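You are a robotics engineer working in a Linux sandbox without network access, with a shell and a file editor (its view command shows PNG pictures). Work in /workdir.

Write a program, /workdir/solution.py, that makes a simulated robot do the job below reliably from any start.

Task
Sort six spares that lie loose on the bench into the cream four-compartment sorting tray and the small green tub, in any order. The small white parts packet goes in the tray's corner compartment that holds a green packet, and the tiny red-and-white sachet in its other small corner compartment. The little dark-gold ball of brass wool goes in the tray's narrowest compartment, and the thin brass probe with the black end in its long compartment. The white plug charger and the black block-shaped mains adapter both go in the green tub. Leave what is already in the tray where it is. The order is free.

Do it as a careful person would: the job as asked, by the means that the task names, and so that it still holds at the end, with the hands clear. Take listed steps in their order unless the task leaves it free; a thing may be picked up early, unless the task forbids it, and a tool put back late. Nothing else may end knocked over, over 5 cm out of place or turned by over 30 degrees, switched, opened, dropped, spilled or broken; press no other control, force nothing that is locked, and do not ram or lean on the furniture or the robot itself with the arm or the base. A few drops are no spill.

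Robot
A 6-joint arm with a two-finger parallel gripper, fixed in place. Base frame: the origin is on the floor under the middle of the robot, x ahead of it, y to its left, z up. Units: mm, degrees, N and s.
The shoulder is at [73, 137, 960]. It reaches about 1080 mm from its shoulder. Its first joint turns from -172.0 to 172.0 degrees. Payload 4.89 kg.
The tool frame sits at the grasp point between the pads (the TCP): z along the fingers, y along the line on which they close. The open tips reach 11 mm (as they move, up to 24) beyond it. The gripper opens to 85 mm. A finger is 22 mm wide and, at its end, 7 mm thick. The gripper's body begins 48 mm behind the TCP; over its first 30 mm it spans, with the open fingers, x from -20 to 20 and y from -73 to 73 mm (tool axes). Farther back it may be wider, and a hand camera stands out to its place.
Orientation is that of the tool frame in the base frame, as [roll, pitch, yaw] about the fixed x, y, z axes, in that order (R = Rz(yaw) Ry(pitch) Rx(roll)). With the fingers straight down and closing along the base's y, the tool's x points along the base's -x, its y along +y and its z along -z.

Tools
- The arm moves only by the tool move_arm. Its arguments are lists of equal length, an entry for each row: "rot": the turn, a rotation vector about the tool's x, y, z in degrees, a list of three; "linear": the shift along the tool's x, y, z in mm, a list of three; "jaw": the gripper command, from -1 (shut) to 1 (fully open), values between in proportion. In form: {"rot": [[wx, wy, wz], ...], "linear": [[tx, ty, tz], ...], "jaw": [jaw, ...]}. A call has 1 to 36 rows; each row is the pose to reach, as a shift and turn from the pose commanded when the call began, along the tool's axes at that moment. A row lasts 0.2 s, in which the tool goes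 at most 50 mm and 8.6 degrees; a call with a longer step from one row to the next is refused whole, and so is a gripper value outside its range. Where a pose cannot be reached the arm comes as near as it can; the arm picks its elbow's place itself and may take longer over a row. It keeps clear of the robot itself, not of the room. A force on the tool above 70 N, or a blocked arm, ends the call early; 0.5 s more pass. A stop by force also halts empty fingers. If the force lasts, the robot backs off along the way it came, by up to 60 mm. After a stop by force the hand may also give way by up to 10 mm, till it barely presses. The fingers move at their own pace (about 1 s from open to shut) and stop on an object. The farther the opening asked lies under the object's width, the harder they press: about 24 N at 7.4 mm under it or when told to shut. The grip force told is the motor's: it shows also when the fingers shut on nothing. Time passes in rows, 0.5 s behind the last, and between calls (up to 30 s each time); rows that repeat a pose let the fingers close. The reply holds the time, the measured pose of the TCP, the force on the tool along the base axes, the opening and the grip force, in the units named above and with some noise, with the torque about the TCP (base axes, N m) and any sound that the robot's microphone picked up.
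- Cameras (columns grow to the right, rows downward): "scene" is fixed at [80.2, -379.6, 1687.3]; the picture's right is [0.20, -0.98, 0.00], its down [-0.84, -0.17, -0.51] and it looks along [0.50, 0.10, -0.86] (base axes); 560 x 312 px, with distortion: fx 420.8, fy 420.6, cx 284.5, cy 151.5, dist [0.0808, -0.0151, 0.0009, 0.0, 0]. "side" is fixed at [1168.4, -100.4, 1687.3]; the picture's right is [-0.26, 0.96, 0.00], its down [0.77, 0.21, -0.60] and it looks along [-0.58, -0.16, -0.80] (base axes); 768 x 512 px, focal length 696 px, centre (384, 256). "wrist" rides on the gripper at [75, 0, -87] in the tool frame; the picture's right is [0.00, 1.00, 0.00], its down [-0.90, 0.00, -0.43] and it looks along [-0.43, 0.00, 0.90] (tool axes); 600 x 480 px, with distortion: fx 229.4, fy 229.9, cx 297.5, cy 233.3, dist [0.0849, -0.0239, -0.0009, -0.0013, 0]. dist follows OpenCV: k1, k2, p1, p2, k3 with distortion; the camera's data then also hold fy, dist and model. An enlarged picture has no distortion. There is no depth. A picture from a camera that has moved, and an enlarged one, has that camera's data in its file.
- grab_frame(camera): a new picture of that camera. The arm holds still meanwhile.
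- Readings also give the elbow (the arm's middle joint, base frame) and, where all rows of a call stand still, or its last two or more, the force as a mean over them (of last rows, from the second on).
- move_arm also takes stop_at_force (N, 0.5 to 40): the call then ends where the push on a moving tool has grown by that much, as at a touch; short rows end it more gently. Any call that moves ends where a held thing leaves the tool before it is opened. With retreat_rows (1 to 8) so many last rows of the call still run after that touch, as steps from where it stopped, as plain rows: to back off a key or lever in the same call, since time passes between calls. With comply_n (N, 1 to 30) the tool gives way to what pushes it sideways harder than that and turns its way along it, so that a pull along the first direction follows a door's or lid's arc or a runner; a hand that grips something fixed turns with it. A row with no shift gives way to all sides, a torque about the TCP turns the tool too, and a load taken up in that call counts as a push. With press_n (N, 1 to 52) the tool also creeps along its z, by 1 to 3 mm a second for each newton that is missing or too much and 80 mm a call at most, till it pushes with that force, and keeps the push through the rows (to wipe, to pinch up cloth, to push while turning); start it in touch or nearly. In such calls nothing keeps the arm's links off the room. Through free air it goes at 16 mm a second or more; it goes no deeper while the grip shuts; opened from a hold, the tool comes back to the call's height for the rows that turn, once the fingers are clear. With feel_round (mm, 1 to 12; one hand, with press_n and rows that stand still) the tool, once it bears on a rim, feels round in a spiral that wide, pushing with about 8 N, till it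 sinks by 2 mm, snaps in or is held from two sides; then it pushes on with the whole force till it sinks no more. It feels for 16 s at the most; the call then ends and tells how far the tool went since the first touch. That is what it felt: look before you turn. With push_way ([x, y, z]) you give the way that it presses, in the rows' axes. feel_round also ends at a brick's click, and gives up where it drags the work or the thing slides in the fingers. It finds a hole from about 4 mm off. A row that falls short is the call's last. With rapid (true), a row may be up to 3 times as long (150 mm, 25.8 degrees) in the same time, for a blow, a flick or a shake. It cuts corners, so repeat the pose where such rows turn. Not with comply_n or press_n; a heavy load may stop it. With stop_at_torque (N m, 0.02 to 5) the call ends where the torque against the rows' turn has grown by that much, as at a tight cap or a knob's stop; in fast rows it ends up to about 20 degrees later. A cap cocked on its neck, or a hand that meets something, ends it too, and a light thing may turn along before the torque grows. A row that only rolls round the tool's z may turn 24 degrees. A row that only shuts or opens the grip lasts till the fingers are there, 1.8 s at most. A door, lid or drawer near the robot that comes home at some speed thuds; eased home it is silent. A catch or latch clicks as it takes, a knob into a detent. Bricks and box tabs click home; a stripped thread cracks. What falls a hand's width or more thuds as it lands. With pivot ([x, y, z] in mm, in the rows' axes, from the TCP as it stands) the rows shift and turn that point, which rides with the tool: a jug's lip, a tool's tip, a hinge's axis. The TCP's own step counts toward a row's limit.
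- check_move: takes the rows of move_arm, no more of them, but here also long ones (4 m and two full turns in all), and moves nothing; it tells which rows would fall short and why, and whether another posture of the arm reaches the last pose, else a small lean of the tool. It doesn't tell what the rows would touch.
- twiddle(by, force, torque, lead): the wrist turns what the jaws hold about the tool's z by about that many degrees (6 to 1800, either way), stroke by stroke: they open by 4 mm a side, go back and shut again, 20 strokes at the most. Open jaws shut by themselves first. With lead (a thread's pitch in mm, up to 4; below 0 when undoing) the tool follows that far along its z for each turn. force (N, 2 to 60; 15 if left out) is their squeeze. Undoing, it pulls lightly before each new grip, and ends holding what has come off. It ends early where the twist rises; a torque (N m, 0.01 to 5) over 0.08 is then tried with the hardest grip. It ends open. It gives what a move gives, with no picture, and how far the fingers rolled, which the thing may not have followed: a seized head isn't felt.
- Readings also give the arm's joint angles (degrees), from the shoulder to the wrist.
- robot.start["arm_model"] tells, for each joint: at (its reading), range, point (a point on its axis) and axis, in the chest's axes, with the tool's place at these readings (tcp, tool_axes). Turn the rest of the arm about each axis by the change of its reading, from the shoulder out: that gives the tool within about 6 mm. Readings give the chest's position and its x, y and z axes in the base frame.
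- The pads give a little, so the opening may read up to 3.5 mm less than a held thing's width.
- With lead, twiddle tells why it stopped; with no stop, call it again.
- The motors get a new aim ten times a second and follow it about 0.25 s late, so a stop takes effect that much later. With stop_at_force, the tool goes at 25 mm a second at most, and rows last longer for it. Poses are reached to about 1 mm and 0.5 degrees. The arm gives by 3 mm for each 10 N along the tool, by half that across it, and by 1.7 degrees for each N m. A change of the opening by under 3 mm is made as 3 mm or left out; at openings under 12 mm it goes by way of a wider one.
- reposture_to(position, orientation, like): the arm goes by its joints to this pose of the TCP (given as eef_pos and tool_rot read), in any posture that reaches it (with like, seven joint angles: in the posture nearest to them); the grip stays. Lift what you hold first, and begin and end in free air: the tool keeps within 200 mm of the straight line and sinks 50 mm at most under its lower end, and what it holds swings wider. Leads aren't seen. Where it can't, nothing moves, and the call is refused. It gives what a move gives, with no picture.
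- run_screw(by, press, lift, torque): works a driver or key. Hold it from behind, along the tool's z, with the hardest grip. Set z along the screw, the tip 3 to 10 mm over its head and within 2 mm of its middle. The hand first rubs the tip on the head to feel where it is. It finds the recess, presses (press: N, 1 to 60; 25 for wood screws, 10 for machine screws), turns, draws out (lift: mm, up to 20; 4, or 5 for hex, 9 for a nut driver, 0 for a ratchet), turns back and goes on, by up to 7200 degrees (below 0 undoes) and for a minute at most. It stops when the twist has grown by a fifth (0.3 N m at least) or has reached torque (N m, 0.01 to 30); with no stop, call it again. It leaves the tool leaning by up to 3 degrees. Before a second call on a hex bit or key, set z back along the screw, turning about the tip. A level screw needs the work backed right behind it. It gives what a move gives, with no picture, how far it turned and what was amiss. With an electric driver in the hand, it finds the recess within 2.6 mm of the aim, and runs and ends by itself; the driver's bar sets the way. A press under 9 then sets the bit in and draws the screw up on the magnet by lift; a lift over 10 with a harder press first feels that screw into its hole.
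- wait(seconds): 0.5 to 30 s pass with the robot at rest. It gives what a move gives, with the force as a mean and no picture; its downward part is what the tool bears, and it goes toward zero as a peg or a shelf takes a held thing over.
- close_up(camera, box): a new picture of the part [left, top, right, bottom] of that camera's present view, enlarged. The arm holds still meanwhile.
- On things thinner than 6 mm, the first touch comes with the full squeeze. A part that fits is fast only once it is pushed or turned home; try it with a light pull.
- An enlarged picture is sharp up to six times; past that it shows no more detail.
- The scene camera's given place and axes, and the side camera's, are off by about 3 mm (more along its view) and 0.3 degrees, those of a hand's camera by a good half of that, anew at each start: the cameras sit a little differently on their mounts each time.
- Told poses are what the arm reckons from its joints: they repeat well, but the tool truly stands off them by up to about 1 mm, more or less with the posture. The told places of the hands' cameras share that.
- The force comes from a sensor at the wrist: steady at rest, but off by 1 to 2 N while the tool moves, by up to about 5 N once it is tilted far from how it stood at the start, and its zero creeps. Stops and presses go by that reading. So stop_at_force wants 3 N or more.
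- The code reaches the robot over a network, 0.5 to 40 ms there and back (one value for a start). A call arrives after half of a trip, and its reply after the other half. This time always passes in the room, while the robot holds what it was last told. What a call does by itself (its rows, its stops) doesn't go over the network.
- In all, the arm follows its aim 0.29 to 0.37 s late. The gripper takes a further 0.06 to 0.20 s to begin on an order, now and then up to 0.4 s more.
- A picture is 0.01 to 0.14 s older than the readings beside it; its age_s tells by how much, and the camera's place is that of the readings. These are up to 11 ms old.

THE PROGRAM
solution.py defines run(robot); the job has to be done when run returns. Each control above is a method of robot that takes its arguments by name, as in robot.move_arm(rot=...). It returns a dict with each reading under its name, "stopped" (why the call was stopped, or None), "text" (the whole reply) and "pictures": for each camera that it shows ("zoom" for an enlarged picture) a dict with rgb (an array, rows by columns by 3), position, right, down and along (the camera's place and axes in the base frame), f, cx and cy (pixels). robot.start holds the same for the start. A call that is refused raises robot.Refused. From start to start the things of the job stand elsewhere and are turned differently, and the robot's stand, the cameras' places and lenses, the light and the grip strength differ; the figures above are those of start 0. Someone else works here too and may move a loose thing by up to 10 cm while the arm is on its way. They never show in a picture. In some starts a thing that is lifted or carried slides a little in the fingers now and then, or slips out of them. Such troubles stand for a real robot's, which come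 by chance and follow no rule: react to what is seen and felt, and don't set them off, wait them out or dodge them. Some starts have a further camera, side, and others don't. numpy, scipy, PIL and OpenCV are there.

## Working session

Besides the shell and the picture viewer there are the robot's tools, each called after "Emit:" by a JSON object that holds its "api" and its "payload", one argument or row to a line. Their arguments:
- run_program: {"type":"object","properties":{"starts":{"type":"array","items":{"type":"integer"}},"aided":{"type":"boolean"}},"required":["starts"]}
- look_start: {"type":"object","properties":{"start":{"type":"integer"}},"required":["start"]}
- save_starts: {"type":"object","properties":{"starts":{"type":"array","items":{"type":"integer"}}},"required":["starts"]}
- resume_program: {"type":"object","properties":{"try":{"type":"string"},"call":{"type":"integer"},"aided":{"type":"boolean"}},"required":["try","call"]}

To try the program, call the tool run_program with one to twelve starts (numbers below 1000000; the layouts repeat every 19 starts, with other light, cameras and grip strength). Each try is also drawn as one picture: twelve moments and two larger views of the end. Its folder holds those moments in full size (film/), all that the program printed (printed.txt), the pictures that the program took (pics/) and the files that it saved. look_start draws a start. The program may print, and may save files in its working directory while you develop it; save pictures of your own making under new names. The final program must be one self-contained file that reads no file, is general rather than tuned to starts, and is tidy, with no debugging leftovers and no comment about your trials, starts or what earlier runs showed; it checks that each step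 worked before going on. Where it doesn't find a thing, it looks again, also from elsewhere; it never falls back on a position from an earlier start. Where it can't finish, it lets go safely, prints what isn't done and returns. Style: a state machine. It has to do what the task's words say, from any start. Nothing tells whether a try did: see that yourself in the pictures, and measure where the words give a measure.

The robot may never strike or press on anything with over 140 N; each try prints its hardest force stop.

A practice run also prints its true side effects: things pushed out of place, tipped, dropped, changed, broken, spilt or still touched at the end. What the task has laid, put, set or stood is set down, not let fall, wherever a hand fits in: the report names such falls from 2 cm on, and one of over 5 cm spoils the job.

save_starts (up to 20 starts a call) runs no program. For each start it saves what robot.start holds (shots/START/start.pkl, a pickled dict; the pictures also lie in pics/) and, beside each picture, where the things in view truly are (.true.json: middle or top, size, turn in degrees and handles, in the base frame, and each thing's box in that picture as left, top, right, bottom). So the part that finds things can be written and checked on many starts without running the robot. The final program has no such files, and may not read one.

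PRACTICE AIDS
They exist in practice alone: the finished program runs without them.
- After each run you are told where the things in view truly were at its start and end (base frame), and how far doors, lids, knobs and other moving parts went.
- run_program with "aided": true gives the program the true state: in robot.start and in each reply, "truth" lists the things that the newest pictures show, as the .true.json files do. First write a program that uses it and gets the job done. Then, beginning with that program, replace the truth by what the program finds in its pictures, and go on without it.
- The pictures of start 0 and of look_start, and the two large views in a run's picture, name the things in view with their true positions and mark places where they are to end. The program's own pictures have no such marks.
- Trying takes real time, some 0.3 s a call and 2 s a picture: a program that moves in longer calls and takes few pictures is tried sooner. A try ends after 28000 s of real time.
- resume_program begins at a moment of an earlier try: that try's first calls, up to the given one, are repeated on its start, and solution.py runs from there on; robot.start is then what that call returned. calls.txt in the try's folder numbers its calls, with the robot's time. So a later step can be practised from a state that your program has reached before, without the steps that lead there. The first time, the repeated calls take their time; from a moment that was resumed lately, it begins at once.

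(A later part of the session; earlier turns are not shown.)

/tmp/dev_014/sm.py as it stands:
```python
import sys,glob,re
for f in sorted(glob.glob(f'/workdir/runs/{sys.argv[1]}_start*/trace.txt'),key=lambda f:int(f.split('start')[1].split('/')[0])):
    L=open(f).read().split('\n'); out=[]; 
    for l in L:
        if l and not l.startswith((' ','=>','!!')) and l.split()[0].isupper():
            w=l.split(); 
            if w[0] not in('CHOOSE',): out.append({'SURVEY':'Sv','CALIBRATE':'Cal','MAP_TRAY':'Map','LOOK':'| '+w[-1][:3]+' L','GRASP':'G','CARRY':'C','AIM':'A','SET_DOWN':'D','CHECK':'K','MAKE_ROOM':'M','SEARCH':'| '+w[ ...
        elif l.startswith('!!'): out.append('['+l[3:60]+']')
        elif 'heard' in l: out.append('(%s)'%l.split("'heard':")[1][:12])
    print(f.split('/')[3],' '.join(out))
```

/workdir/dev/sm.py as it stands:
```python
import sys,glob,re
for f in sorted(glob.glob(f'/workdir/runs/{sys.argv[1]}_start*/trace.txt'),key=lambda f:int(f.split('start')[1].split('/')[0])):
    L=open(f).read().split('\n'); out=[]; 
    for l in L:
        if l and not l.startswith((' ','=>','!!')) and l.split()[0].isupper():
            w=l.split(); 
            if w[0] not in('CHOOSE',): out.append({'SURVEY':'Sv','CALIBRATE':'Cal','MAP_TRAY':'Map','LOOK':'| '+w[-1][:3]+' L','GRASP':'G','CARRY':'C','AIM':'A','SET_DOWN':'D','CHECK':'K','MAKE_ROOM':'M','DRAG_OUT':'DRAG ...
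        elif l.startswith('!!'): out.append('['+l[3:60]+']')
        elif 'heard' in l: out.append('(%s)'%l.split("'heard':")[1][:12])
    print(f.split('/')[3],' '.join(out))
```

Emit:
{"api": "run_program", "payload": {
  "starts": [54,55,56],
  "aided": true
}}

```text
start 54: the program ran to its end; ended at 447 s after 271 calls; force stops 0; side effects: none; picture: runs/016_start54/film.png
truly, at the start (base frame, mm): plug charger middle [605.0, -27.0, 762.0], turned 27.0 degrees; green tub top [849.0, 0.0, 752.0], turned -135.0 degrees; mains adapter middle [626.0, -175.0, 763.0], turned -75.0 degrees; brass wool ball middle [652.0, -249.0, 760.0], turned -96.0 degrees; front middle compartment top [731.0, -394.0, 752.0], turned -144.0 degrees; brass probe middle [726.0, -103.0, 754.0], turned -135.0 degrees; long back compartment top [790.0, -471.0, 752.0], turned -144.0 degrees; paste sachet middle [459.0, -151.0, 752.0], turned 51.0 degrees; front left compartment top [789.0, -352.0, 752.0], turned -144.0 degrees; narrow parts packet middle [520.0, -218.0, 759.0], turned -63.0 degrees; front right compartment top [675.0, -435.0, 752.0], turned -144.0 degrees; temperature up key middle [516.0, -592.0, 802.0], slid to -0.0 (shut 0.0, open 2.0); short parts packet middle [692.0, -457.0, 761.0], turned -135.0 degrees; temperature down key middle [516.0, -592.0, 786.0], slid to -0.0 (shut 0.0, open 2.0); middle storage box front latch middle [600.0, -661.0, 906.0], turned to 0.0 degrees (shut 0.0, open 80.0); antenna strip middle [738.0, -372.0, 753.0], turned -60.0 degrees
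truly, at the end (base frame, mm): plug charger middle [841.0, -7.0, 773.0], turned 45.0 degrees; green tub top [849.0, 0.0, 752.0], turned -135.0 degrees; mains adapter middle [868.0, 20.0, 765.0], turned -45.0 degrees; brass wool ball middle [710.0, -380.0, 763.0], turned -46.0 degrees; front middle compartment top [731.0, -393.0, 752.0], turned -144.0 degrees; brass probe middle [752.0, -496.0, 756.0], turned -91.0 degrees; long back compartment top [790.0, -471.0, 752.0], turned -144.0 degrees; paste sachet middle [764.0, -351.0, 755.0], turned -137.0 degrees; front left compartment top [788.0, -352.0, 752.0], turned -144.0 degrees; narrow parts packet middle [661.0, -419.0, 761.0], turned -54.0 degrees; front right compartment top [675.0, -434.0, 752.0], turned -144.0 degrees; charging board middle [785.0, -471.0, 755.0], turned -125.0 degrees; charging board middle [800.0, -467.0, 753.0], turned -52.0 degrees; sorting tray middle [756.0, -425.0, 762.0], turned -144.0 degrees; camera cover middle [755.0, -416.0, 755.0], turned -53.0 degrees; camera cover middle [752.0, -415.0, 753.0], turned -46.0 degrees
truly, parts that move: temperature up key slides from 0 (shut) to 2 (open) mm: -0 at the start, -0 to -0 on the way, -0 at the end; temperature down key slides from 0 (shut) to 2 (open) mm: -0 at the start, -0 to -0 on the way, -0 at the end; middle storage box front latch turns from 0 (shut) to 80 (open) degrees: 0 at the start, 0 to 0 on the way, 0 at the end; top storage box front latch turns from 0 (shut) to 80 (open) degrees: 0 at the start, 0 to 0 on the way, 0 at the end; bottom storage box front latch turns from 0 (shut) to 80 (open) degrees: 0 at the start, 0 to 0 on the way, 0 at the end; top storage box lid turns from 0 (shut) to 170 (open) degrees: -0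 at the start, -0 to -0 on the way, -0 at the end; middle storage box lid turns from 0 (shut) to 170 (open) degrees: -0 at the start, -0 to -0 on the way, -0 at the end; front carton flap turns from 0 (shut) to 190 (open) degrees: 172 at the start, 172 to 172 on the way, 172 at the end
the fingers shut to 15.5 mm, not on the sachet; DROP sachet [ 17. 113.]; CARRY: Slipped ; DROP probe [ 16. 111.]; CARRY: Slipped ; all six spares are sorted

start 55: the program ran to its end; ended at 361 s after 234 calls; force stops 0; side effects: none; picture: runs/016_start55/film.png
truly, at the start (base frame, mm): plug charger middle [708.0, 8.0, 762.0], turned -30.0 degrees; green tub top [813.0, -35.0, 752.0], turned -135.0 degrees; mains adapter middle [592.0, -6.0, 763.0], turned -62.0 degrees; brass wool ball middle [454.0, -160.0, 760.0], turned -171.0 degrees; front middle compartment top [696.0, -429.0, 752.0], turned -144.0 degrees; brass probe middle [690.0, -139.0, 754.0], turned -135.0 degrees; long back compartment top [754.0, -507.0, 752.0], turned -144.0 degrees; paste sachet middle [583.0, -329.0, 752.0], turned 38.0 degrees; front left compartment top [753.0, -388.0, 752.0], turned -144.0 degrees; narrow parts packet middle [442.0, -247.0, 759.0], turned 100.0 degrees; front right compartment top [640.0, -470.0, 752.0], turned -144.0 degrees; good parts tub middle [813.0, -35.0, 770.0], turned -135.0 degrees
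truly, at the end (base frame, mm): plug charger middle [800.0, -28.0, 774.0], turned 46.0 degrees; green tub top [814.0, -34.0, 752.0], turned -135.0 degrees; mains adapter middle [834.0, -14.0, 765.0], turned -45.0 degrees; brass wool ball middle [670.0, -415.0, 763.0], turned -120.0 degrees; front middle compartment top [696.0, -429.0, 752.0], turned -144.0 degrees; brass probe middle [722.0, -511.0, 757.0], turned -61.0 degrees; long back compartment top [755.0, -507.0, 752.0], turned -144.0 degrees; paste sachet middle [723.0, -370.0, 755.0], turned -54.0 degrees; front left compartment top [754.0, -388.0, 752.0], turned -144.0 degrees; narrow parts packet middle [631.0, -447.0, 761.0], turned -53.0 degrees; front right compartment top [641.0, -470.0, 752.0], turned -144.0 degrees; charging board middle [752.0, -511.0, 755.0], turned -127.0 degrees; charging board middle [766.0, -506.0, 753.0], turned -54.0 degrees; sorting tray middle [722.0, -461.0, 762.0], turned -144.0 degrees; camera cover middle [721.0, -452.0, 755.0], turned -53.0 degrees; camera cover middle [717.0, -451.0, 753.0], turned -46.0 degrees
truly, parts that move: front carton flap turns from 0 (shut) to 190 (open) degrees: 172 at the start, 172 to 172 on the way, 172 at the end; carton lid turns from 0 (shut) to 200 (open) degrees: 187.2 at the start, 187.2 to 187.2 on the way, 187.2 at the end; middle storage box front latch turns from 0 (shut) to 80 (open) degrees: 0 at the start, 0 to 0 on the way, 0 at the end; top storage box front latch turns from 0 (shut) to 80 (open) degrees: 0 at the start, 0 to 0 on the way, 0 at the end; bottom storage box front latch turns from 0 (shut) to 80 (open) degrees: 0 at the start, 0 to 0 on the way, 0 at the end; separator power switch turns from -12 (shut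) to 12 (open) degrees: -12 at the start, -12 to -12 on the way, -12 at the end
CARRY: Slipped ; DROP packet [ 36. 114.]; CARRY: Slipped ; DROP sachet [ 52. 117.]; CARRY: Slipped ; all six spares are sorted

start 56: the program ran to its end; ended at 394 s after 250 calls; force stops 0; side effects: none; picture: runs/016_start56/film.png
truly, at the start (base frame, mm): plug charger middle [597.0, -47.0, 762.0], turned 42.0 degrees; green tub top [813.0, -35.0, 752.0], turned -135.0 degrees; mains adapter middle [553.0, -117.0, 763.0], turned -85.0 degrees; brass wool ball middle [573.0, -253.0, 760.0], turned -63.0 degrees; front middle compartment top [696.0, -429.0, 752.0], turned -144.0 degrees; brass probe middle [690.0, -138.0, 754.0], turned -135.0 degrees; long back compartment top [755.0, -507.0, 752.0], turned -144.0 degrees; paste sachet middle [594.0, -334.0, 752.0], turned 128.0 degrees; front left compartment top [753.0, -388.0, 752.0], turned -144.0 degrees; narrow parts packet middle [410.0, -245.0, 759.0], turned -99.0 degrees; front right compartment top [640.0, -470.0, 752.0], turned -144.0 degrees; side key middle [733.0, -358.0, 753.0], turned -122.0 degrees; side key middle [697.0, -405.0, 753.0], turned -61.0 degrees; SIM tray middle [754.0, -358.0, 755.0], turned -65.0 degrees; antenna strip middle [703.0, -407.0, 753.0], turned -60.0 degrees; charging board middle [812.0, -268.0, 755.0], turned -135.0 degrees
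truly, at the end (base frame, mm): plug charger middle [806.0, -43.0, 773.0], turned 46.0 degrees; green tub top [813.0, -36.0, 752.0], turned -134.0 degrees; mains adapter middle [833.0, -16.0, 765.0], turned -44.0 degrees; brass wool ball middle [676.0, -416.0, 763.0], turned 3.0 degrees; front middle compartment top [696.0, -430.0, 752.0], turned -144.0 degrees; brass probe middle [728.0, -530.0, 756.0], turned 96.0 degrees; long back compartment top [755.0, -507.0, 752.0], turned -144.0 degrees; paste sachet middle [731.0, -387.0, 755.0], turned 43.0 degrees; front left compartment top [754.0, -388.0, 752.0], turned -144.0 degrees; narrow parts packet middle [627.0, -456.0, 761.0], turned -54.0 degrees; front right compartment top [640.0, -470.0, 752.0], turned -144.0 degrees; charging board middle [751.0, -508.0, 755.0], turned -125.0 degrees; sorting tray middle [722.0, -461.0, 762.0], turned -144.0 degrees; charging board middle [765.0, -503.0, 753.0], turned -52.0 degrees; camera cover middle [721.0, -452.0, 755.0], turned -53.0 degrees; camera cover middle [717.0, -451.0, 753.0], turned -46.0 degrees
truly, parts that move: temperature up key slides from 0 (shut) to 2 (open) mm: -0 at the start, -0 to -0 on the way, -0 at the end; top storage box front latch turns from 0 (shut) to 80 (open) degrees: 0 at the start, 0 to 0 on the way, 0 at the end; middle storage box front latch turns from 0 (shut) to 80 (open) degrees: 0 at the start, 0 to 0 on the way, 0 at the end; bottom storage box front latch turns from 0 (shut) to 80 (open) degrees: 0 at the start, 0 to 0 on the way, 0 at the end; top storage box lid turns from 0 (shut) to 170 (open) degrees: -0 at the start, -0 to -0 on the way, -0 at the end; middle storage box lid turns from 0 (shut) to 170 (open) degrees: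 -0 at the start, -0 to -0 on the way, -0 at the end; front carton flap turns from 0 (shut) to 190 (open) degrees: 172 at the start, 172 to 172 on the way, 172 at the end; carton lid turns from 0 (shut) to 200 (open) degrees: 187.2 at the start, 187.2 to 187.2 on the way, 187.2 at the end
DROP sachet [ 43. 123.]; CARRY: Slipped ; DROP probe [-64. 112.]; CARRY: Slipped ; all six spares are sorted
```

```bash
cd /workdir; python3 dev/sm.py 016 | sed 's/\[a finger came down on something beside the [a-z]*\]/[F]/g; s/\[CARRY: Slipped \] RECOVER/[S]/g' | cut -c5-520; grep -h -B1 -A12 "^DRAG" runs/016_start5[456]/trace.txt | grep "^=>\|DRAG\|P \[" | cut -c1-120; grep -B8 -A14 "Slipped" runs/016_start55/trace.txt | head -40 | cut -c1-150;  awk '/^AIM charger/,/^CHOOSE/' runs/016_start55/trace.txt | cut -c1-150
```

```text
start54 Sv Cal Map | ada L G C A D K M K | cha L G C A D K | pac L G C A D K | sac L G [the fingers shut to 15.5 mm, not on the sachet] | sac L G C [DROP sachet [ 17. 113.]] [S] | sac SEARCH | pro L G C [DROP probe [ 16. 111.]] [S] | pro SEARCH | bal L G C A D K | sac L DRAG | sac L G C A D K | pro L DRAG | pro L G C A D K FINAL_CHECK FINISH [all six spares are sorted]
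start55 Sv Cal Map | ada L G C A D K M K | cha L G C [S] | cha SEARCH | pac L G C [DROP packet [ 36. 114.]] [S] | pac SEARCH | pac L G C A D K | sac L G C [DROP sachet [ 52. 117.]] [S] | sac SEARCH | pro L G C A D K | bal L G C A D K | sac L DRAG | sac L G C A D K | cha L K FINAL_CHECK FINISH [all six spares are sorted]
start56 Sv Cal Map | ada L G C A D K M K | cha L G C A D K | pac L | sac L G C [DROP sachet [ 43. 123.]] [S] | sac SEARCH | sac L G C A D K | pro L G C [DROP probe [-64. 112.]] [S] | pro SEARCH | pro L G C A D K | bal L G C A D K | pac L | pac SEARCH | pac L G C A D K FINAL_CHECK FINISH [all six spares are sorted]
=> ['sachet(699.9,-300.1,y61,h5,b750,s0.95)'] true [700.0, -299.0, 752.0] 60.0 [cpu 0.4]
DRAG_OUT sachet
  208 t338 mv13P [680.6, -280.7, 778.9] g0.0/34.0N F[0.4, -0.4, 2.3]  
=> ['sachet(680.1,-280.7,y61,h5,b750,s0.92)'] true [680.0, -280.0, 752.0] 60.0 [cpu 0.3]
=> ['probe(714.2,-316.6,y50,h8,b750,s0.80)'] true [710.0, -320.0, 754.0] 140.0 [cpu 0.3]
DRAG_OUT probe
  242 t404 mv13P [696.3, -287.1, 776.5] g0.0/33.6N F[0.4, 0.4, 0.4]  
=> ['probe(710.7,-307.5,y50,h8,b750,s1.00)'] true [706.0, -311.0, 754.0] -40.0 [cpu 0.2]
=> ['sachet(699.8,-342.8,y34,h5,b750,s0.94)'] true [699.0, -343.0, 752.0] 34.0 [cpu 0.3]
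DRAG_OUT sachet
  195 t303 mv13P [681.0, -309.1, 778.3] g0.0/32.8N F[0.6, -0.7, 2.4]  
=> ['sachet(686.1,-318.4,y34,h5,b750,s0.97)'] true [686.0, -318.0, 752.0] 34.0 [cpu 0.2]
  68 t96 mv3 [700.4, 12.0, 824.9] g52.4/0.1N F[0.2, -0.4, -0.1]  
  69 t100 mv13G [700.5, 11.8, 786.0] g52.4/0.0N F[-0.5, 0.0, 0.3]  
  70 t102 mv6G [701.3, 13.1, 780.2] g52.4/0.1N F[-0.6, -0.2, 0.0]  
  71 t103 mv3 [701.3, 13.1, 780.4] g35.9/42.9N F[-0.6, -0.1, 0.6]  
=> along 0 open 52 cross False cost 0.0 mid [-0.  -0.  18.4] [cpu 0.0]
CARRY charger
  72 t105 mv4 [701.3, 13.0, 829.4] g35.9/43.5N F[-0.5, -0.2, -1.2] inhand [-8. -0. 20.] tilt 0  
  73 t108 mv12 [801.4, -48.5, 829.7] g2.1/1.3N F[-0.8, 0.6, 0.2] inhand [-14.  15.  56.] tilt 21 stopped in row 12: the held thing left the tool; the 
!! CARRY: Slipped 
RECOVER charger
  74 t109 mv2 [801.3, -48.4, 829.7] g0.0/30.6N F[-0.6, 0.2, 0.2] inhand [-14.  15.  56.] tilt 21  
  75 t110 mv3 [801.3, -48.4, 829.7] g6.1/0.0N F[-0.6, -0.1, -0.2]  
  76 t111 mv3 [801.3, -48.5, 849.9] g6.1/0.1N F[-0.6, 0.0, -0.7]  
CHOOSE charger
SEARCH charger
  77 check every row is in reach
  78 t114 mv8 [829.0, 5.1, 970.4] g85.1/0.0N F[0.1, -0.6, -0.5]  
  79 pic 19
  80 check every row is in reach
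  81 t115 mv4 [823.8, -105.2, 969.9] g85.1/0.0N F[0.2, 0.2, -0.4]  
  82 pic 20
  83 check every row is in reach
  84 t118 mv7 [853.3, -74.2, 864.2] g85.1/0.0N F[-0.2, -0.2, 0.1]  
--
  91 t130 mv3 [443.2, -246.4, 775.7] g35.9/43.1N F[-0.2, -0.1, 0.8]  
=> along 0 open 52 cross False cost 0.1 mid [ 0.2 -0.  17.2] [cpu 0.0]
CARRY packet
  92 t131 mv4 [443.1, -246.0, 824.3] g35.9/42.9N F[-0.1, -0.1, 0.0] inhand [ 0. -0. 17.] tilt 0  
  93 t136 mv20 [684.5, -348.9, 824.8] g34.0/42.9N F[-0.5, -0.1, -0.6] inhand [-0.  1. 17.] tilt 15  
  94 t137 mv2 [684.4, -349.1, 813.2] g34.0/43.2N F[-0.4, 0.3, 0.4] inhand [-1.  1. 17.] tilt 15  
  95 t138 mv3 [684.4, -349.1, 814.1] g48.8/0.1N F[-0.4, 0.1, 0.4] inhand [11. 43. 55.] tilt 180  
!! DROP packet [ 36. 114.]
!! CARRY: Slipped 
RECOVER packet
  96 t140 mv2 [684.4, -349.1, 814.1] g48.8/0.0N F[-0.8, 0.1, 0.0] inhand [11. 43. 55.] tilt 180  
  97 t141 mv3 [684.4, -349.1, 814.1] g53.6/0.0N F[-0.5, -0.1, 0.2]  
  98 t142 mv4 [684.4, -348.9, 849.7] g53.6/0.1N F[-0.2, 0.0, -0.7]  
CHOOSE packet
SEARCH packet
  99 check every row is in reach
```

```bash
cd /workdir; cat dev/build.sh; wc -l dev/p*.py; ls runs | tail -20
```

```text
#!/bin/bash
cd /workdir/dev; cat p1_head.py p2_see.py p3_plan.py p4_arm.py p5_job.py > ../solution.py
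[ "$1" = debug ] && cat p6_debug.py >> ../solution.py
[ "$1" = drop ] && cat p6_debug.py p7_drop.py >> ../solution.py
python3 -m py_compile ../solution.py && rm -rf ../__pycache__
   66 dev/p1_head.py
  372 dev/p2_see.py
  197 dev/p3_plan.py
  155 dev/p4_arm.py
  621 dev/p5_job.py
   54 dev/p6_debug.py
   14 dev/p7_drop.py
 1479 total
013_start7
013_start8
013_start9
014_start14
014_start15
014_start16
014_start17
014_start18
014_start38
014_start42
014_start46
014_start7
014_start9
015_start49
015_start50
015_start51
015_start52
016_start54
016_start55
016_start56
```

```bash
cd /workdir; cat dev/p1_head.py dev/p2_see.py
```

```text
"""Sorts six loose spares into the four-compartment tray and the green tub.

Everything is found with the hand camera, by fitting the known outline of each
thing to a colour cue. A state machine (class Job) takes the spares one by one:
look, grasp, carry, set down, check. Units: mm, degrees, N; base frame.
"""
from dataclasses import dataclass, replace
from enum import Enum, auto
from itertools import islice, product

import cv2
import numpy as np
from scipy.spatial.transform import Rotation

BENCH = 750.0           # height of the bench top
FLOOR = BENCH + 2.0     # height of the floors of the tray and the tub


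# ---------------------------------------------------------------- geometry

def unit(angle):
    """The level unit vector at this angle from the x axis."""
    return np.stack([np.cos(np.radians(angle)), np.sin(np.radians(angle))], -1)


def axes(angle):
    """Rows: the x and y axes of a level frame that is turned by this angle."""
    return np.array([unit(angle), unit(angle + 90)])


def bearing(vector):
    return float(np.degrees(np.arctan2(vector[1], vector[0])))


def wrap(angle, period=360.0):
    return (angle + period / 2) % period - period / 2


def at_height(xy, z):
    xy = np.asarray(xy, float)
    return np.concatenate([xy, np.broadcast_to(z, xy.shape[:-1])[..., None]], -1)


def grid(xs, ys):
    return np.stack(np.meshgrid(xs, ys), -1).astype(float)


def box_distance(points, half, radius=0.0):
    """Signed distance from a centred, rounded rectangle; negative inside."""
    over = np.abs(points) - half + radius
    return np.linalg.norm(np.maximum(over, 0), axis=-1) + np.minimum(over.max(-1), 0) - radius


def rounded_outline(length, width, radius, count=12):
    """Points on a rounded rectangle and their normals, each as [side, point, xy]."""
    points, normals = [], []
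    for side in range(4):
        out, along = (length / 2, width / 2) if side % 2 == 0 else (width / 2, length / 2)
        arc = unit(np.r_[-33.0, -15.0, np.zeros(count), 15.0, 33.0])
        spread = np.r_[-1, -1, np.linspace(-0.9, 0.9, count), 1, 1] * (along - radius)
        core = np.c_[np.full(count + 4, out - radius), spread]
        points.append((core + radius * arc) @ axes(90 * side))
        normals.append(arc @ axes(90 * side))
    return np.array(points), np.array(normals)


# ---------------------------------------------------------------- things

def hues(rgb):
    """How much redder than green, and greener than blue, as log ratios."""
    logs = np.log(rgb + 4.0)
    return logs[..., 0] - logs[..., 1], logs[..., 1] - logs[..., 2]


def whiteness(rgb):
    return np.clip(np.log(rgb[..., 2] + 4.0) - 2.5 * np.abs(hues(rgb)[0] + 0.02), 3.0, None)


def cool_whiteness(rgb):
    """Like whiteness, but low on cream too."""
    return np.clip(np.log(rgb[..., 2] + 4.0), 3.8, None) - 8 * np.clip(np.abs(hues(rgb)[0] + 0.025) - 0.025, 0, 0.1)


def blackness(rgb):
    return np.clip(-0.5 * np.log(rgb[..., 1] + 4.0) - 2 * np.abs(hues(rgb)[0]), -3.0, -1.9)


def redness(rgb):
    red, green, blue = np.moveaxis(rgb, -1, 0)
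    return np.clip((red - green - 2 * np.maximum(green - blue, 0)) / 100, 0.2, None)


def goldness(rgb):
    warm, yellow = hues(rgb)
    return np.clip(yellow - 0.7 * np.abs(warm - 0.25), -0.05, 0.8)


def oliveness(rgb):
    return np.minimum(goldness(rgb), 0.3)


def greenness(rgb):
    return np.clip(-hues(rgb)[0], -0.3, 0.6)


@dataclass(frozen=True)
class Kind:
    """What a thing looks like."""
    sizes: tuple        # length, width and height for each way it can lie
    corner: float       # radius of the outline's corners
    bevel: float        # its widest part lies this far inside its top and bottom
    cue: object         # colour measure that is high on the thing
    contrast: float     # step in the cue that counts as a clear edge
    colour: object      # tells from the two hues and the green level whether a spot has its colour
    share: float        # least share of its top that has this colour
    taper: float = 0.0  # how much its foot is set in from its rim
    fuzz: float = 0.0   # how ragged its outline is


KINDS = {
    "tray": Kind(((246.5, 210.5, 25),), 35, 0, whiteness, 0.3,
                 lambda a, b, g: (abs(a - 0.05) < 0.11) & (abs(b - 0.06) < 0.12) & (g > 95), 0.5, taper=12),
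    "tub": Kind(((108, 78, 40),), 12, 0, greenness, 0.25,
                lambda a, b, g: a < -0.15, 0.1, taper=6),
    "adapter": Kind(((50, 35, 26), (50, 26, 35), (35, 26, 50)), 8, 7, blackness, 0.2,
                    lambda a, b, g: (abs(a + 0.02) < 0.12) & (abs(b) < 0.12) & (g < 125), 0.75),
    "charger": Kind(((43, 36, 24), (43, 24, 36)), 6, 5, whiteness, 0.25,
                    lambda a, b, g: (abs(a) < 0.08) & (abs(b) < 0.08) & (b - a < 0.07) & (g > 120), 0.85),
    "packet": Kind(((60, 36, 17),), 1, 8.5, cool_whiteness, 0.17,
                   lambda a, b, g: (abs(a + 0.04) < 0.08) & (abs(b - 0.06) < 0.12) & (g > 110), 0.75),
    # The sachet is found by its red half, and the probe by its brass barrel.
    "sachet": Kind(((40, 8, 5),), 0.5, 2.5, redness, 0.2,
                   lambda a, b, g: (a > 0.35) & (b < 0.15), 0.5),
    "probe": Kind(((62, 8, 8),), 0.5, 4, goldness, 0.15,
                  lambda a, b, g: (abs(a - 0.3) < 0.22) & (b > a + 0.05) & (b > 0.25), 0.45),
    "ball": Kind(((24, 24, 21),), 12, 10.5, oliveness, 0.08,
                 lambda a, b, g: (a > 0) & (b > a - 0.1) & (b > 0.06) & (g < 160), 0.85, fuzz=2.0),
}
SPARES = ("adapter", "charger", "packet", "sachet", "probe", "ball")
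LOOKALIKES = {"charger": "packet", "packet": "charger"}
PRONG_LENGTH, PRONG_OFFSET = 19.0, 9.5
PROBE_ENDS = 18.0       # how far the probe's tip and end may stand out of its barrel


@dataclass(frozen=True)
class Thing:
    """Where a thing lies. The charger's yaw points along its prongs."""
    name: str
    xy: np.ndarray
    yaw: float
    size: tuple
    base: float = BENCH
    score: float = 0.0

    def to_base(self, points):
        return np.asarray(points, float) @ axes(self.yaw) + self.xy

    def to_own(self, points):
        return (np.asarray(points, float) - self.xy) @ axes(self.yaw).T


# ---------------------------------------------------------------- seeing

class View:
    """A white-balanced picture of the hand camera that knows where the hand hides it."""

    def __init__(self, picture, white, shift, holding):
        self.camera = picture
        self.position = np.asarray(picture["position"], float) + shift
        self.axes = np.array([picture["right"], picture["down"], picture["along"]], float)
        self.rgb = np.minimum(picture["rgb"] / white, 255 / white.max()).astype(np.float32)
        self.holding = holding
        self.cues = {}

    def grain(self, xy):
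        """Millimetres per pixel on the bench at this place."""
        return np.linalg.norm(at_height(xy, BENCH) - self.position) / self.camera["f"]

    def cue(self, kind):
        if (kind.cue, kind.fuzz) not in self.cues:
            blur = max(0.7, kind.fuzz / self.grain(self.position[:2]))
            self.cues[kind.cue, kind.fuzz] = kind.cue(cv2.GaussianBlur(self.rgb, (0, 0), blur))
        return self.cues[kind.cue, kind.fuzz]

    def sample(self, image, points):
        """The image's values at these points of the room, and which of them are in sight."""
        camera = self.camera
        x, y, depth = np.moveaxis((points - self.position) @ self.axes.T, -1, 0)
        x, y = x / np.maximum(depth, 1), y / np.maximum(depth, 1)
        seen = y < 0.075 + 0.5 * np.maximum(np.abs(x) - 0.55, 0)
        if self.holding:
            seen &= (np.abs(x) > 0.25) | (y < -0.25)
        if camera.get("dist") is not None:
            k1, k2, p1, p2, k3 = camera["dist"]
            r2 = np.minimum(x * x + y * y, 3.0)
            gain = 1 + r2 * (k1 + r2 * (k2 + r2 * k3))
            x, y = (x * gain + 2 * p1 * x * y + p2 * (r2 + 2 * x * x),
                    y * gain + 2 * p2 * x * y + p1 * (r2 + 2 * y * y))
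        column = camera["f"] * x + camera["cx"] - 0.5
        row = camera.get("fy", camera["f"]) * y + camera["cy"] - 0.5
        seen &= (column > 0) & (row > 0) & (column < image.shape[1] - 1) & (row < image.shape[0] - 1)
        maps = [m.reshape(-1, m.shape[-1]).astype(np.float32) for m in (column, row)]
        values = cv2.remap(image, *maps, cv2.INTER_LINEAR, borderMode=cv2.BORDER_REPLICATE)
        return values.reshape(seen.shape + image.shape[2:]), seen

    def colours(self, thing, points, height):
        """The colours at these points of a thing's own frame."""
        return self.sample(self.rgb, at_height(thing.to_base(points), thing.base + height))[0]


def silhouette(view, thing):
    """A thing's outline as this view has it: own xy, normals and heights."""
    kind = KINDS[thing.name]
    length, width, height = thing.size
    top, normals = rounded_outline(length, width, min(kind.corner, width / 2))
    foot = top - kind.taper * normals
    levels = thing.base + height - kind.bevel, thing.base + kind.bevel
    eye = thing.to_own(view.position[:2])
    slants = [np.arctan(((ring - eye) * normals).sum(-1) / (view.position[2] - level))
              for ring, level in zip((top, foot), levels)]
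    upper, slant = slants[0] >= slants[1], np.maximum(*slants)
    points = np.where(upper[..., None], top, foot) - kind.bevel * (1 - np.cos(slant))[..., None] * normals
    return points, normals, np.where(upper, *levels) + kind.bevel * np.sin(slant)


def edge_steps(view, kind, outline, poses, span):
    """The cue's fall across an outline, in clear edges, for each pose (x, y, yaw, growth)."""
    points, normals, heights = outline
    x, y, yaw, growth = poses.T[..., None, None]
    spots = np.stack([points @ [1, 1j] + (growth + offset) * (normals @ [1, 1j])
                      for offset in (-min(span, kind.sizes[0][1] / 2), span)])
    spots = spots * np.exp(1j * np.radians(yaw)) + x + 1j * y
    values, seen = view.sample(view.cue(kind), at_height(np.stack([spots.real, spots.imag], -1), heights))
    seen = seen.all(0)
    return (values[0] - values[1]) / kind.contrast * seen, seen


def fit(view, thing, whole=True):
    """Moves a thing's outline on to its edges in the view and scores how well it lies on them.

    With whole, every side has to show; else only the part that is in sight counts.
    """
    kind, length, grain = KINDS[thing.name], thing.size[0], view.grain(thing.xy)
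    outline = silhouette(view, thing)
    finest = max(0.8, 1.2 * grain, 1.5 * kind.fuzz)
    slack = 0.6 + 0.6 * grain + 0.008 * length + kind.fuzz / 2 + (0 if thing.name in SPARES else 3)
    trials = np.stack(np.meshgrid(*[[0.0, -1.0, 1.0]] * 4), -1).reshape(-1, 4)
    pose = np.array([*thing.xy, thing.yaw, 0.0])
    for step in (6, 3, 3, 1.5, 1.5, 0.8, 0.4, 0.2)[thing.size[1] < 30:]:
        poses = pose + trials * [step, step, np.degrees(2 * step / length), step / 2]
        poses[:, 3] = np.clip(poses[:, 3], -slack, slack)
        steps, seen = edge_steps(view, kind, outline, poses, max(finest, 1.3 * step))
        pose = poses[np.argmax(np.arcsinh(steps).sum((1, 2)) / (seen.sum((1, 2)) + 4))]
    (near,), (seen,) = edge_steps(view, kind, outline, pose[None], finest + 0.8)
    (far,), _ = edge_steps(view, kind, outline, pose[None], 2.2 * (finest + 0.8))
    sharpness = np.clip(near / np.maximum(0.7 * far, 0.1), 0, 1)
    sides = (np.tanh(np.maximum(near, 0)) * sharpness ** 2).sum(1)
    if whole:
        score = (sides.mean() + sides.min()) / 2 / seen.shape[1]
    else:
        score = sides.sum() / max(seen.sum(), 0.25 * seen.size)
    return replace(thing, xy=pose[:2], yaw=float(pose[2]), score=float(score))


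def likely_places(view, name, centre, radius, base):
    """Yields the places within a radius where the cue stands out in the thing's shape, best first."""
    kind = KINDS[name]
    length, width, height = kind.sizes[0]
    cell = float(np.clip(width / 10, 1.3, 4.0))
    border = max(4.0, width / 8)
    ticks = np.arange(-radius - length, radius + length, cell)
    offsets = grid(ticks, ticks)
    plan, seen = view.sample(view.cue(kind), at_height(centre + offsets, base + 0.7 * height))
    wanted = seen & (np.linalg.norm(offsets, axis=-1) < radius)
    if not wanted.any():
        return
    plan[~seen] = np.percentile(plan[seen], 20)
    half = int((np.hypot(length, width) / 2 + border) / cell) + 1
    rows, columns = np.nonzero(wanted)
    crop = np.s_[max(rows.min() - half, 0):rows.max() + half, max(columns.min() - half, 0):columns.max() + half]
    plan, wanted, offsets = plan[crop], wanted[crop], offsets[crop]
    stencil = grid(*[np.arange(-half, half + 1) * cell] * 2)
    yaws = np.arange(0, 180, 7.5 if max(length / width, length / 40) > 4 else 15 if length > width else 180)
    answers = []
    for yaw in yaws:
        distance = box_distance(stencil @ axes(yaw).T, np.array([length, width]) / 2, kind.corner)
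        inside, around = (distance < 0) & (distance > -2 * border - 12), (distance >= 0) & (distance < border)
        answers.append(cv2.filter2D(plan, -1, inside / inside.sum() - around / around.sum()))
    answer = np.where(wanted, np.max(answers, 0), -np.inf)
    for _ in range(40):
        peak = np.unravel_index(np.argmax(answer), answer.shape)
        if answer[peak] < 0.2 * kind.contrast:
            return
        yaw = float(yaws[np.argmax([each[peak] for each in answers])])
        yield Thing(name, centre + offsets[peak], yaw, kind.sizes[0], base)
        answer[np.linalg.norm(offsets - offsets[peak], axis=-1) < 0.4 * length] = -np.inf


def top_patch(thing):
    """Points of a thing's own frame that cover the middle of its top."""
    return grid(np.linspace(-0.38, 0.38, 15) * thing.size[0], np.linspace(-0.32, 0.32, 9) * thing.size[1])


def colour_share(view, thing):
    """The share of a thing's top that has its colour, over the share that it needs."""
    kind = KINDS[thing.name]
    rgb = view.colours(thing, top_patch(thing), thing.size[2] - kind.bevel / 2)
    return kind.colour(*hues(rgb), rgb[..., 1]).mean() / kind.share


def bench_share(view, points):
    """For each row of points, the share that shows the bare, dark red bench top."""
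    rgb, seen = view.sample(view.rgb, at_height(points, BENCH))
    warm, yellow = hues(rgb)
    return (seen & (warm > 0.1) & (warm < 1.0) & (yellow < 0.5 * warm + 0.02)).mean(-1)


def line_strength(view, thing, patch, height):
    """How much a thin line that runs along the rows of this patch stands out."""
    profile = np.median(np.log(view.colours(thing, patch, height) + 4), 1)
    return np.abs(profile - np.linspace(profile[0], profile[-1], len(profile))).mean()


def with_white_half(view, stripe):
    """The whole sachet, if a white stripe lies beside this red one."""
    for side in (-1, 1):
        rgb = view.colours(stripe, grid(np.linspace(-16, 16, 9), side * np.linspace(6.5, 9.5, 3)), 3)
        beyond = view.colours(stripe, grid(np.linspace(-16, 16, 9), -side * np.linspace(6.5, 9.5, 3)), 3)
        white = np.median(whiteness(rgb))
        if white > 4.6 and white > np.median(whiteness(beyond)):
            return replace(stripe, xy=stripe.to_base([0, 4 * side]), size=(40, 16, 5))
    return None


def facing_prongs(view, body):
    """The charger with its yaw along the prongs: at their end two thin lines stand out."""
    _, width, height = body.size
    prongs = [(s * PRONG_OFFSET, height / 2) if width > height else (0, height / 2 + s * PRONG_OFFSET)
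              for s in (-1, 1)]
    stretch, across = body.size[0] / 2 + np.linspace(6, 15, 8), np.linspace(-5, 5, 21)
    ahead, behind = (min(line_strength(view, body, grid(end * stretch, offset + across), level)
                         for offset, level in prongs) for end in (1, -1))
    return body if ahead >= behind else replace(body, yaw=body.yaw + 180)


def best_fit(view, guess):
    """The best fit near a guess, which may be off along a slim thing, or a squat thing's wrong way round."""
    length, width, _ = guess.size
    if length > 2 * width:
        starts = [replace(guess, xy=guess.to_base([shift * length, 0])) for shift in (-0.18, 0.18)]
    else:
        starts = [replace(guess, yaw=guess.yaw + turn) for turn in (90, 45, -45) if length > width]
    best = fit(view, guess)
    for start in starts:
        if 0.1 < best.score < 0.85:
            best = max(best, fit(view, start), key=lambda each: each.score)
    if 0.2 < best.score < 0.85:
        others = [fit(view, replace(best, size=size, yaw=best.yaw + turn))
                  for size in KINDS[guess.name].sizes[1:] for turn in (0, 90)]
        best = max([best] + others, key=lambda each: each.score + 0.15 * (each is best))
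    return best


def is_lookalike(view, thing):
    """Whether the other white thing fits this place better."""
    if thing.name not in LOOKALIKES or thing.score > 0.93:
        return False
    places = likely_places(view, LOOKALIKES[thing.name], thing.xy, 18, thing.base)
    rivals = [best_fit(view, place) for place in islice(places, 1)]
    return any(rival.score > thing.score and colour_share(view, rival) >= 1 for rival in rivals)


def bench_about(view, thing):
    """The share of bare bench in what lies round the thing."""
    ring = thing.xy + (np.hypot(*thing.size[:2]) / 2 + 10) * unit(np.arange(0, 360, 10.0))
    return bench_share(view, ring[None])[0]


def on_bench(view, thing):
    return bench_about(view, thing) > 0.3


def find(view, name, centre, radius, base=BENCH, least=0.6, possible=lambda view, thing: True):
    """Every sighting of a thing at a possible place within a radius, the best first."""
    places = likely_places(view, name, np.asarray(centre, float), radius, base)
    sightings = []
    for guess in islice((place for place in places if colour_share(view, place) > 0.6 and possible(view, place)), 6):
        if any(np.linalg.norm(guess.xy - seen.xy) < 0.6 * seen.size[0] and seen.score > 0.85 for seen in sightings):
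            continue
        thing = best_fit(view, guess)
        if thing.score < least or colour_share(view, thing) < 1:
            continue
        if not possible(view, thing) or is_lookalike(view, thing):
            continue
        if name == "sachet":
            thing = with_white_half(view, thing)
        elif name == "charger":
            thing = facing_prongs(view, thing)
        if thing is not None:
            sightings.append(thing)
    return distinct(sightings)


def distinct(sightings):
    """The sightings, best first, without the repeats of one place."""
    ranked = sorted(sightings, key=lambda each: -each.score)
    return [thing for k, thing in enumerate(ranked)
            if all(np.linalg.norm(thing.xy - better.xy) > 0.6 * thing.size[0] for better in ranked[:k])]


def stands_as_known(view, container):
    """Whether most of what the view has of a container's outline lies where it is expected."""
    pose = np.array([[*container.xy, container.yaw, 0.0]])
    steps, seen = edge_steps(view, KINDS[container.name], silhouette(view, container), pose, 5.0)
    return (steps > 0.7).sum() > 0.55 * max(seen.sum(), 8)


def slide_in_hand(view, thing):
    """How far a held thing lies along its length from where it is expected; 0 if its ends do not show."""
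    kind = KINDS[thing.name]
    points, normals, heights = (part[::2, 4:-4] for part in silhouette(view, thing))
    slides = np.arange(-24, 24.1, 0.5)
    ends = points + slides[:, None, None, None] * [1, 0]
    inner, outer = (view.sample(view.cue(kind), at_height(thing.to_base(ends + reach * normals), heights))[0]
                    for reach in (-2.5, 2.5))
    steps = np.median(inner - outer, -1) / kind.contrast
    best = np.argmax(np.arcsinh(2 * steps).sum(1) - np.abs(slides) / 20)
    return float(slides[best]) if steps[best].min() > 0.5 else 0.0


def white_balance(picture):
    """The camera's colour cast, from the gripper's nearly neutral body at the picture's foot."""
    rows, columns = picture["rgb"].shape[:2]
    body = picture["rgb"][int(0.88 * rows):int(0.98 * rows), int(0.4 * columns):int(0.6 * columns)]
    tint = body.reshape(-1, 3).mean(0) / [1.045, 1.0, 0.97]
    return tint / tint[1]
```

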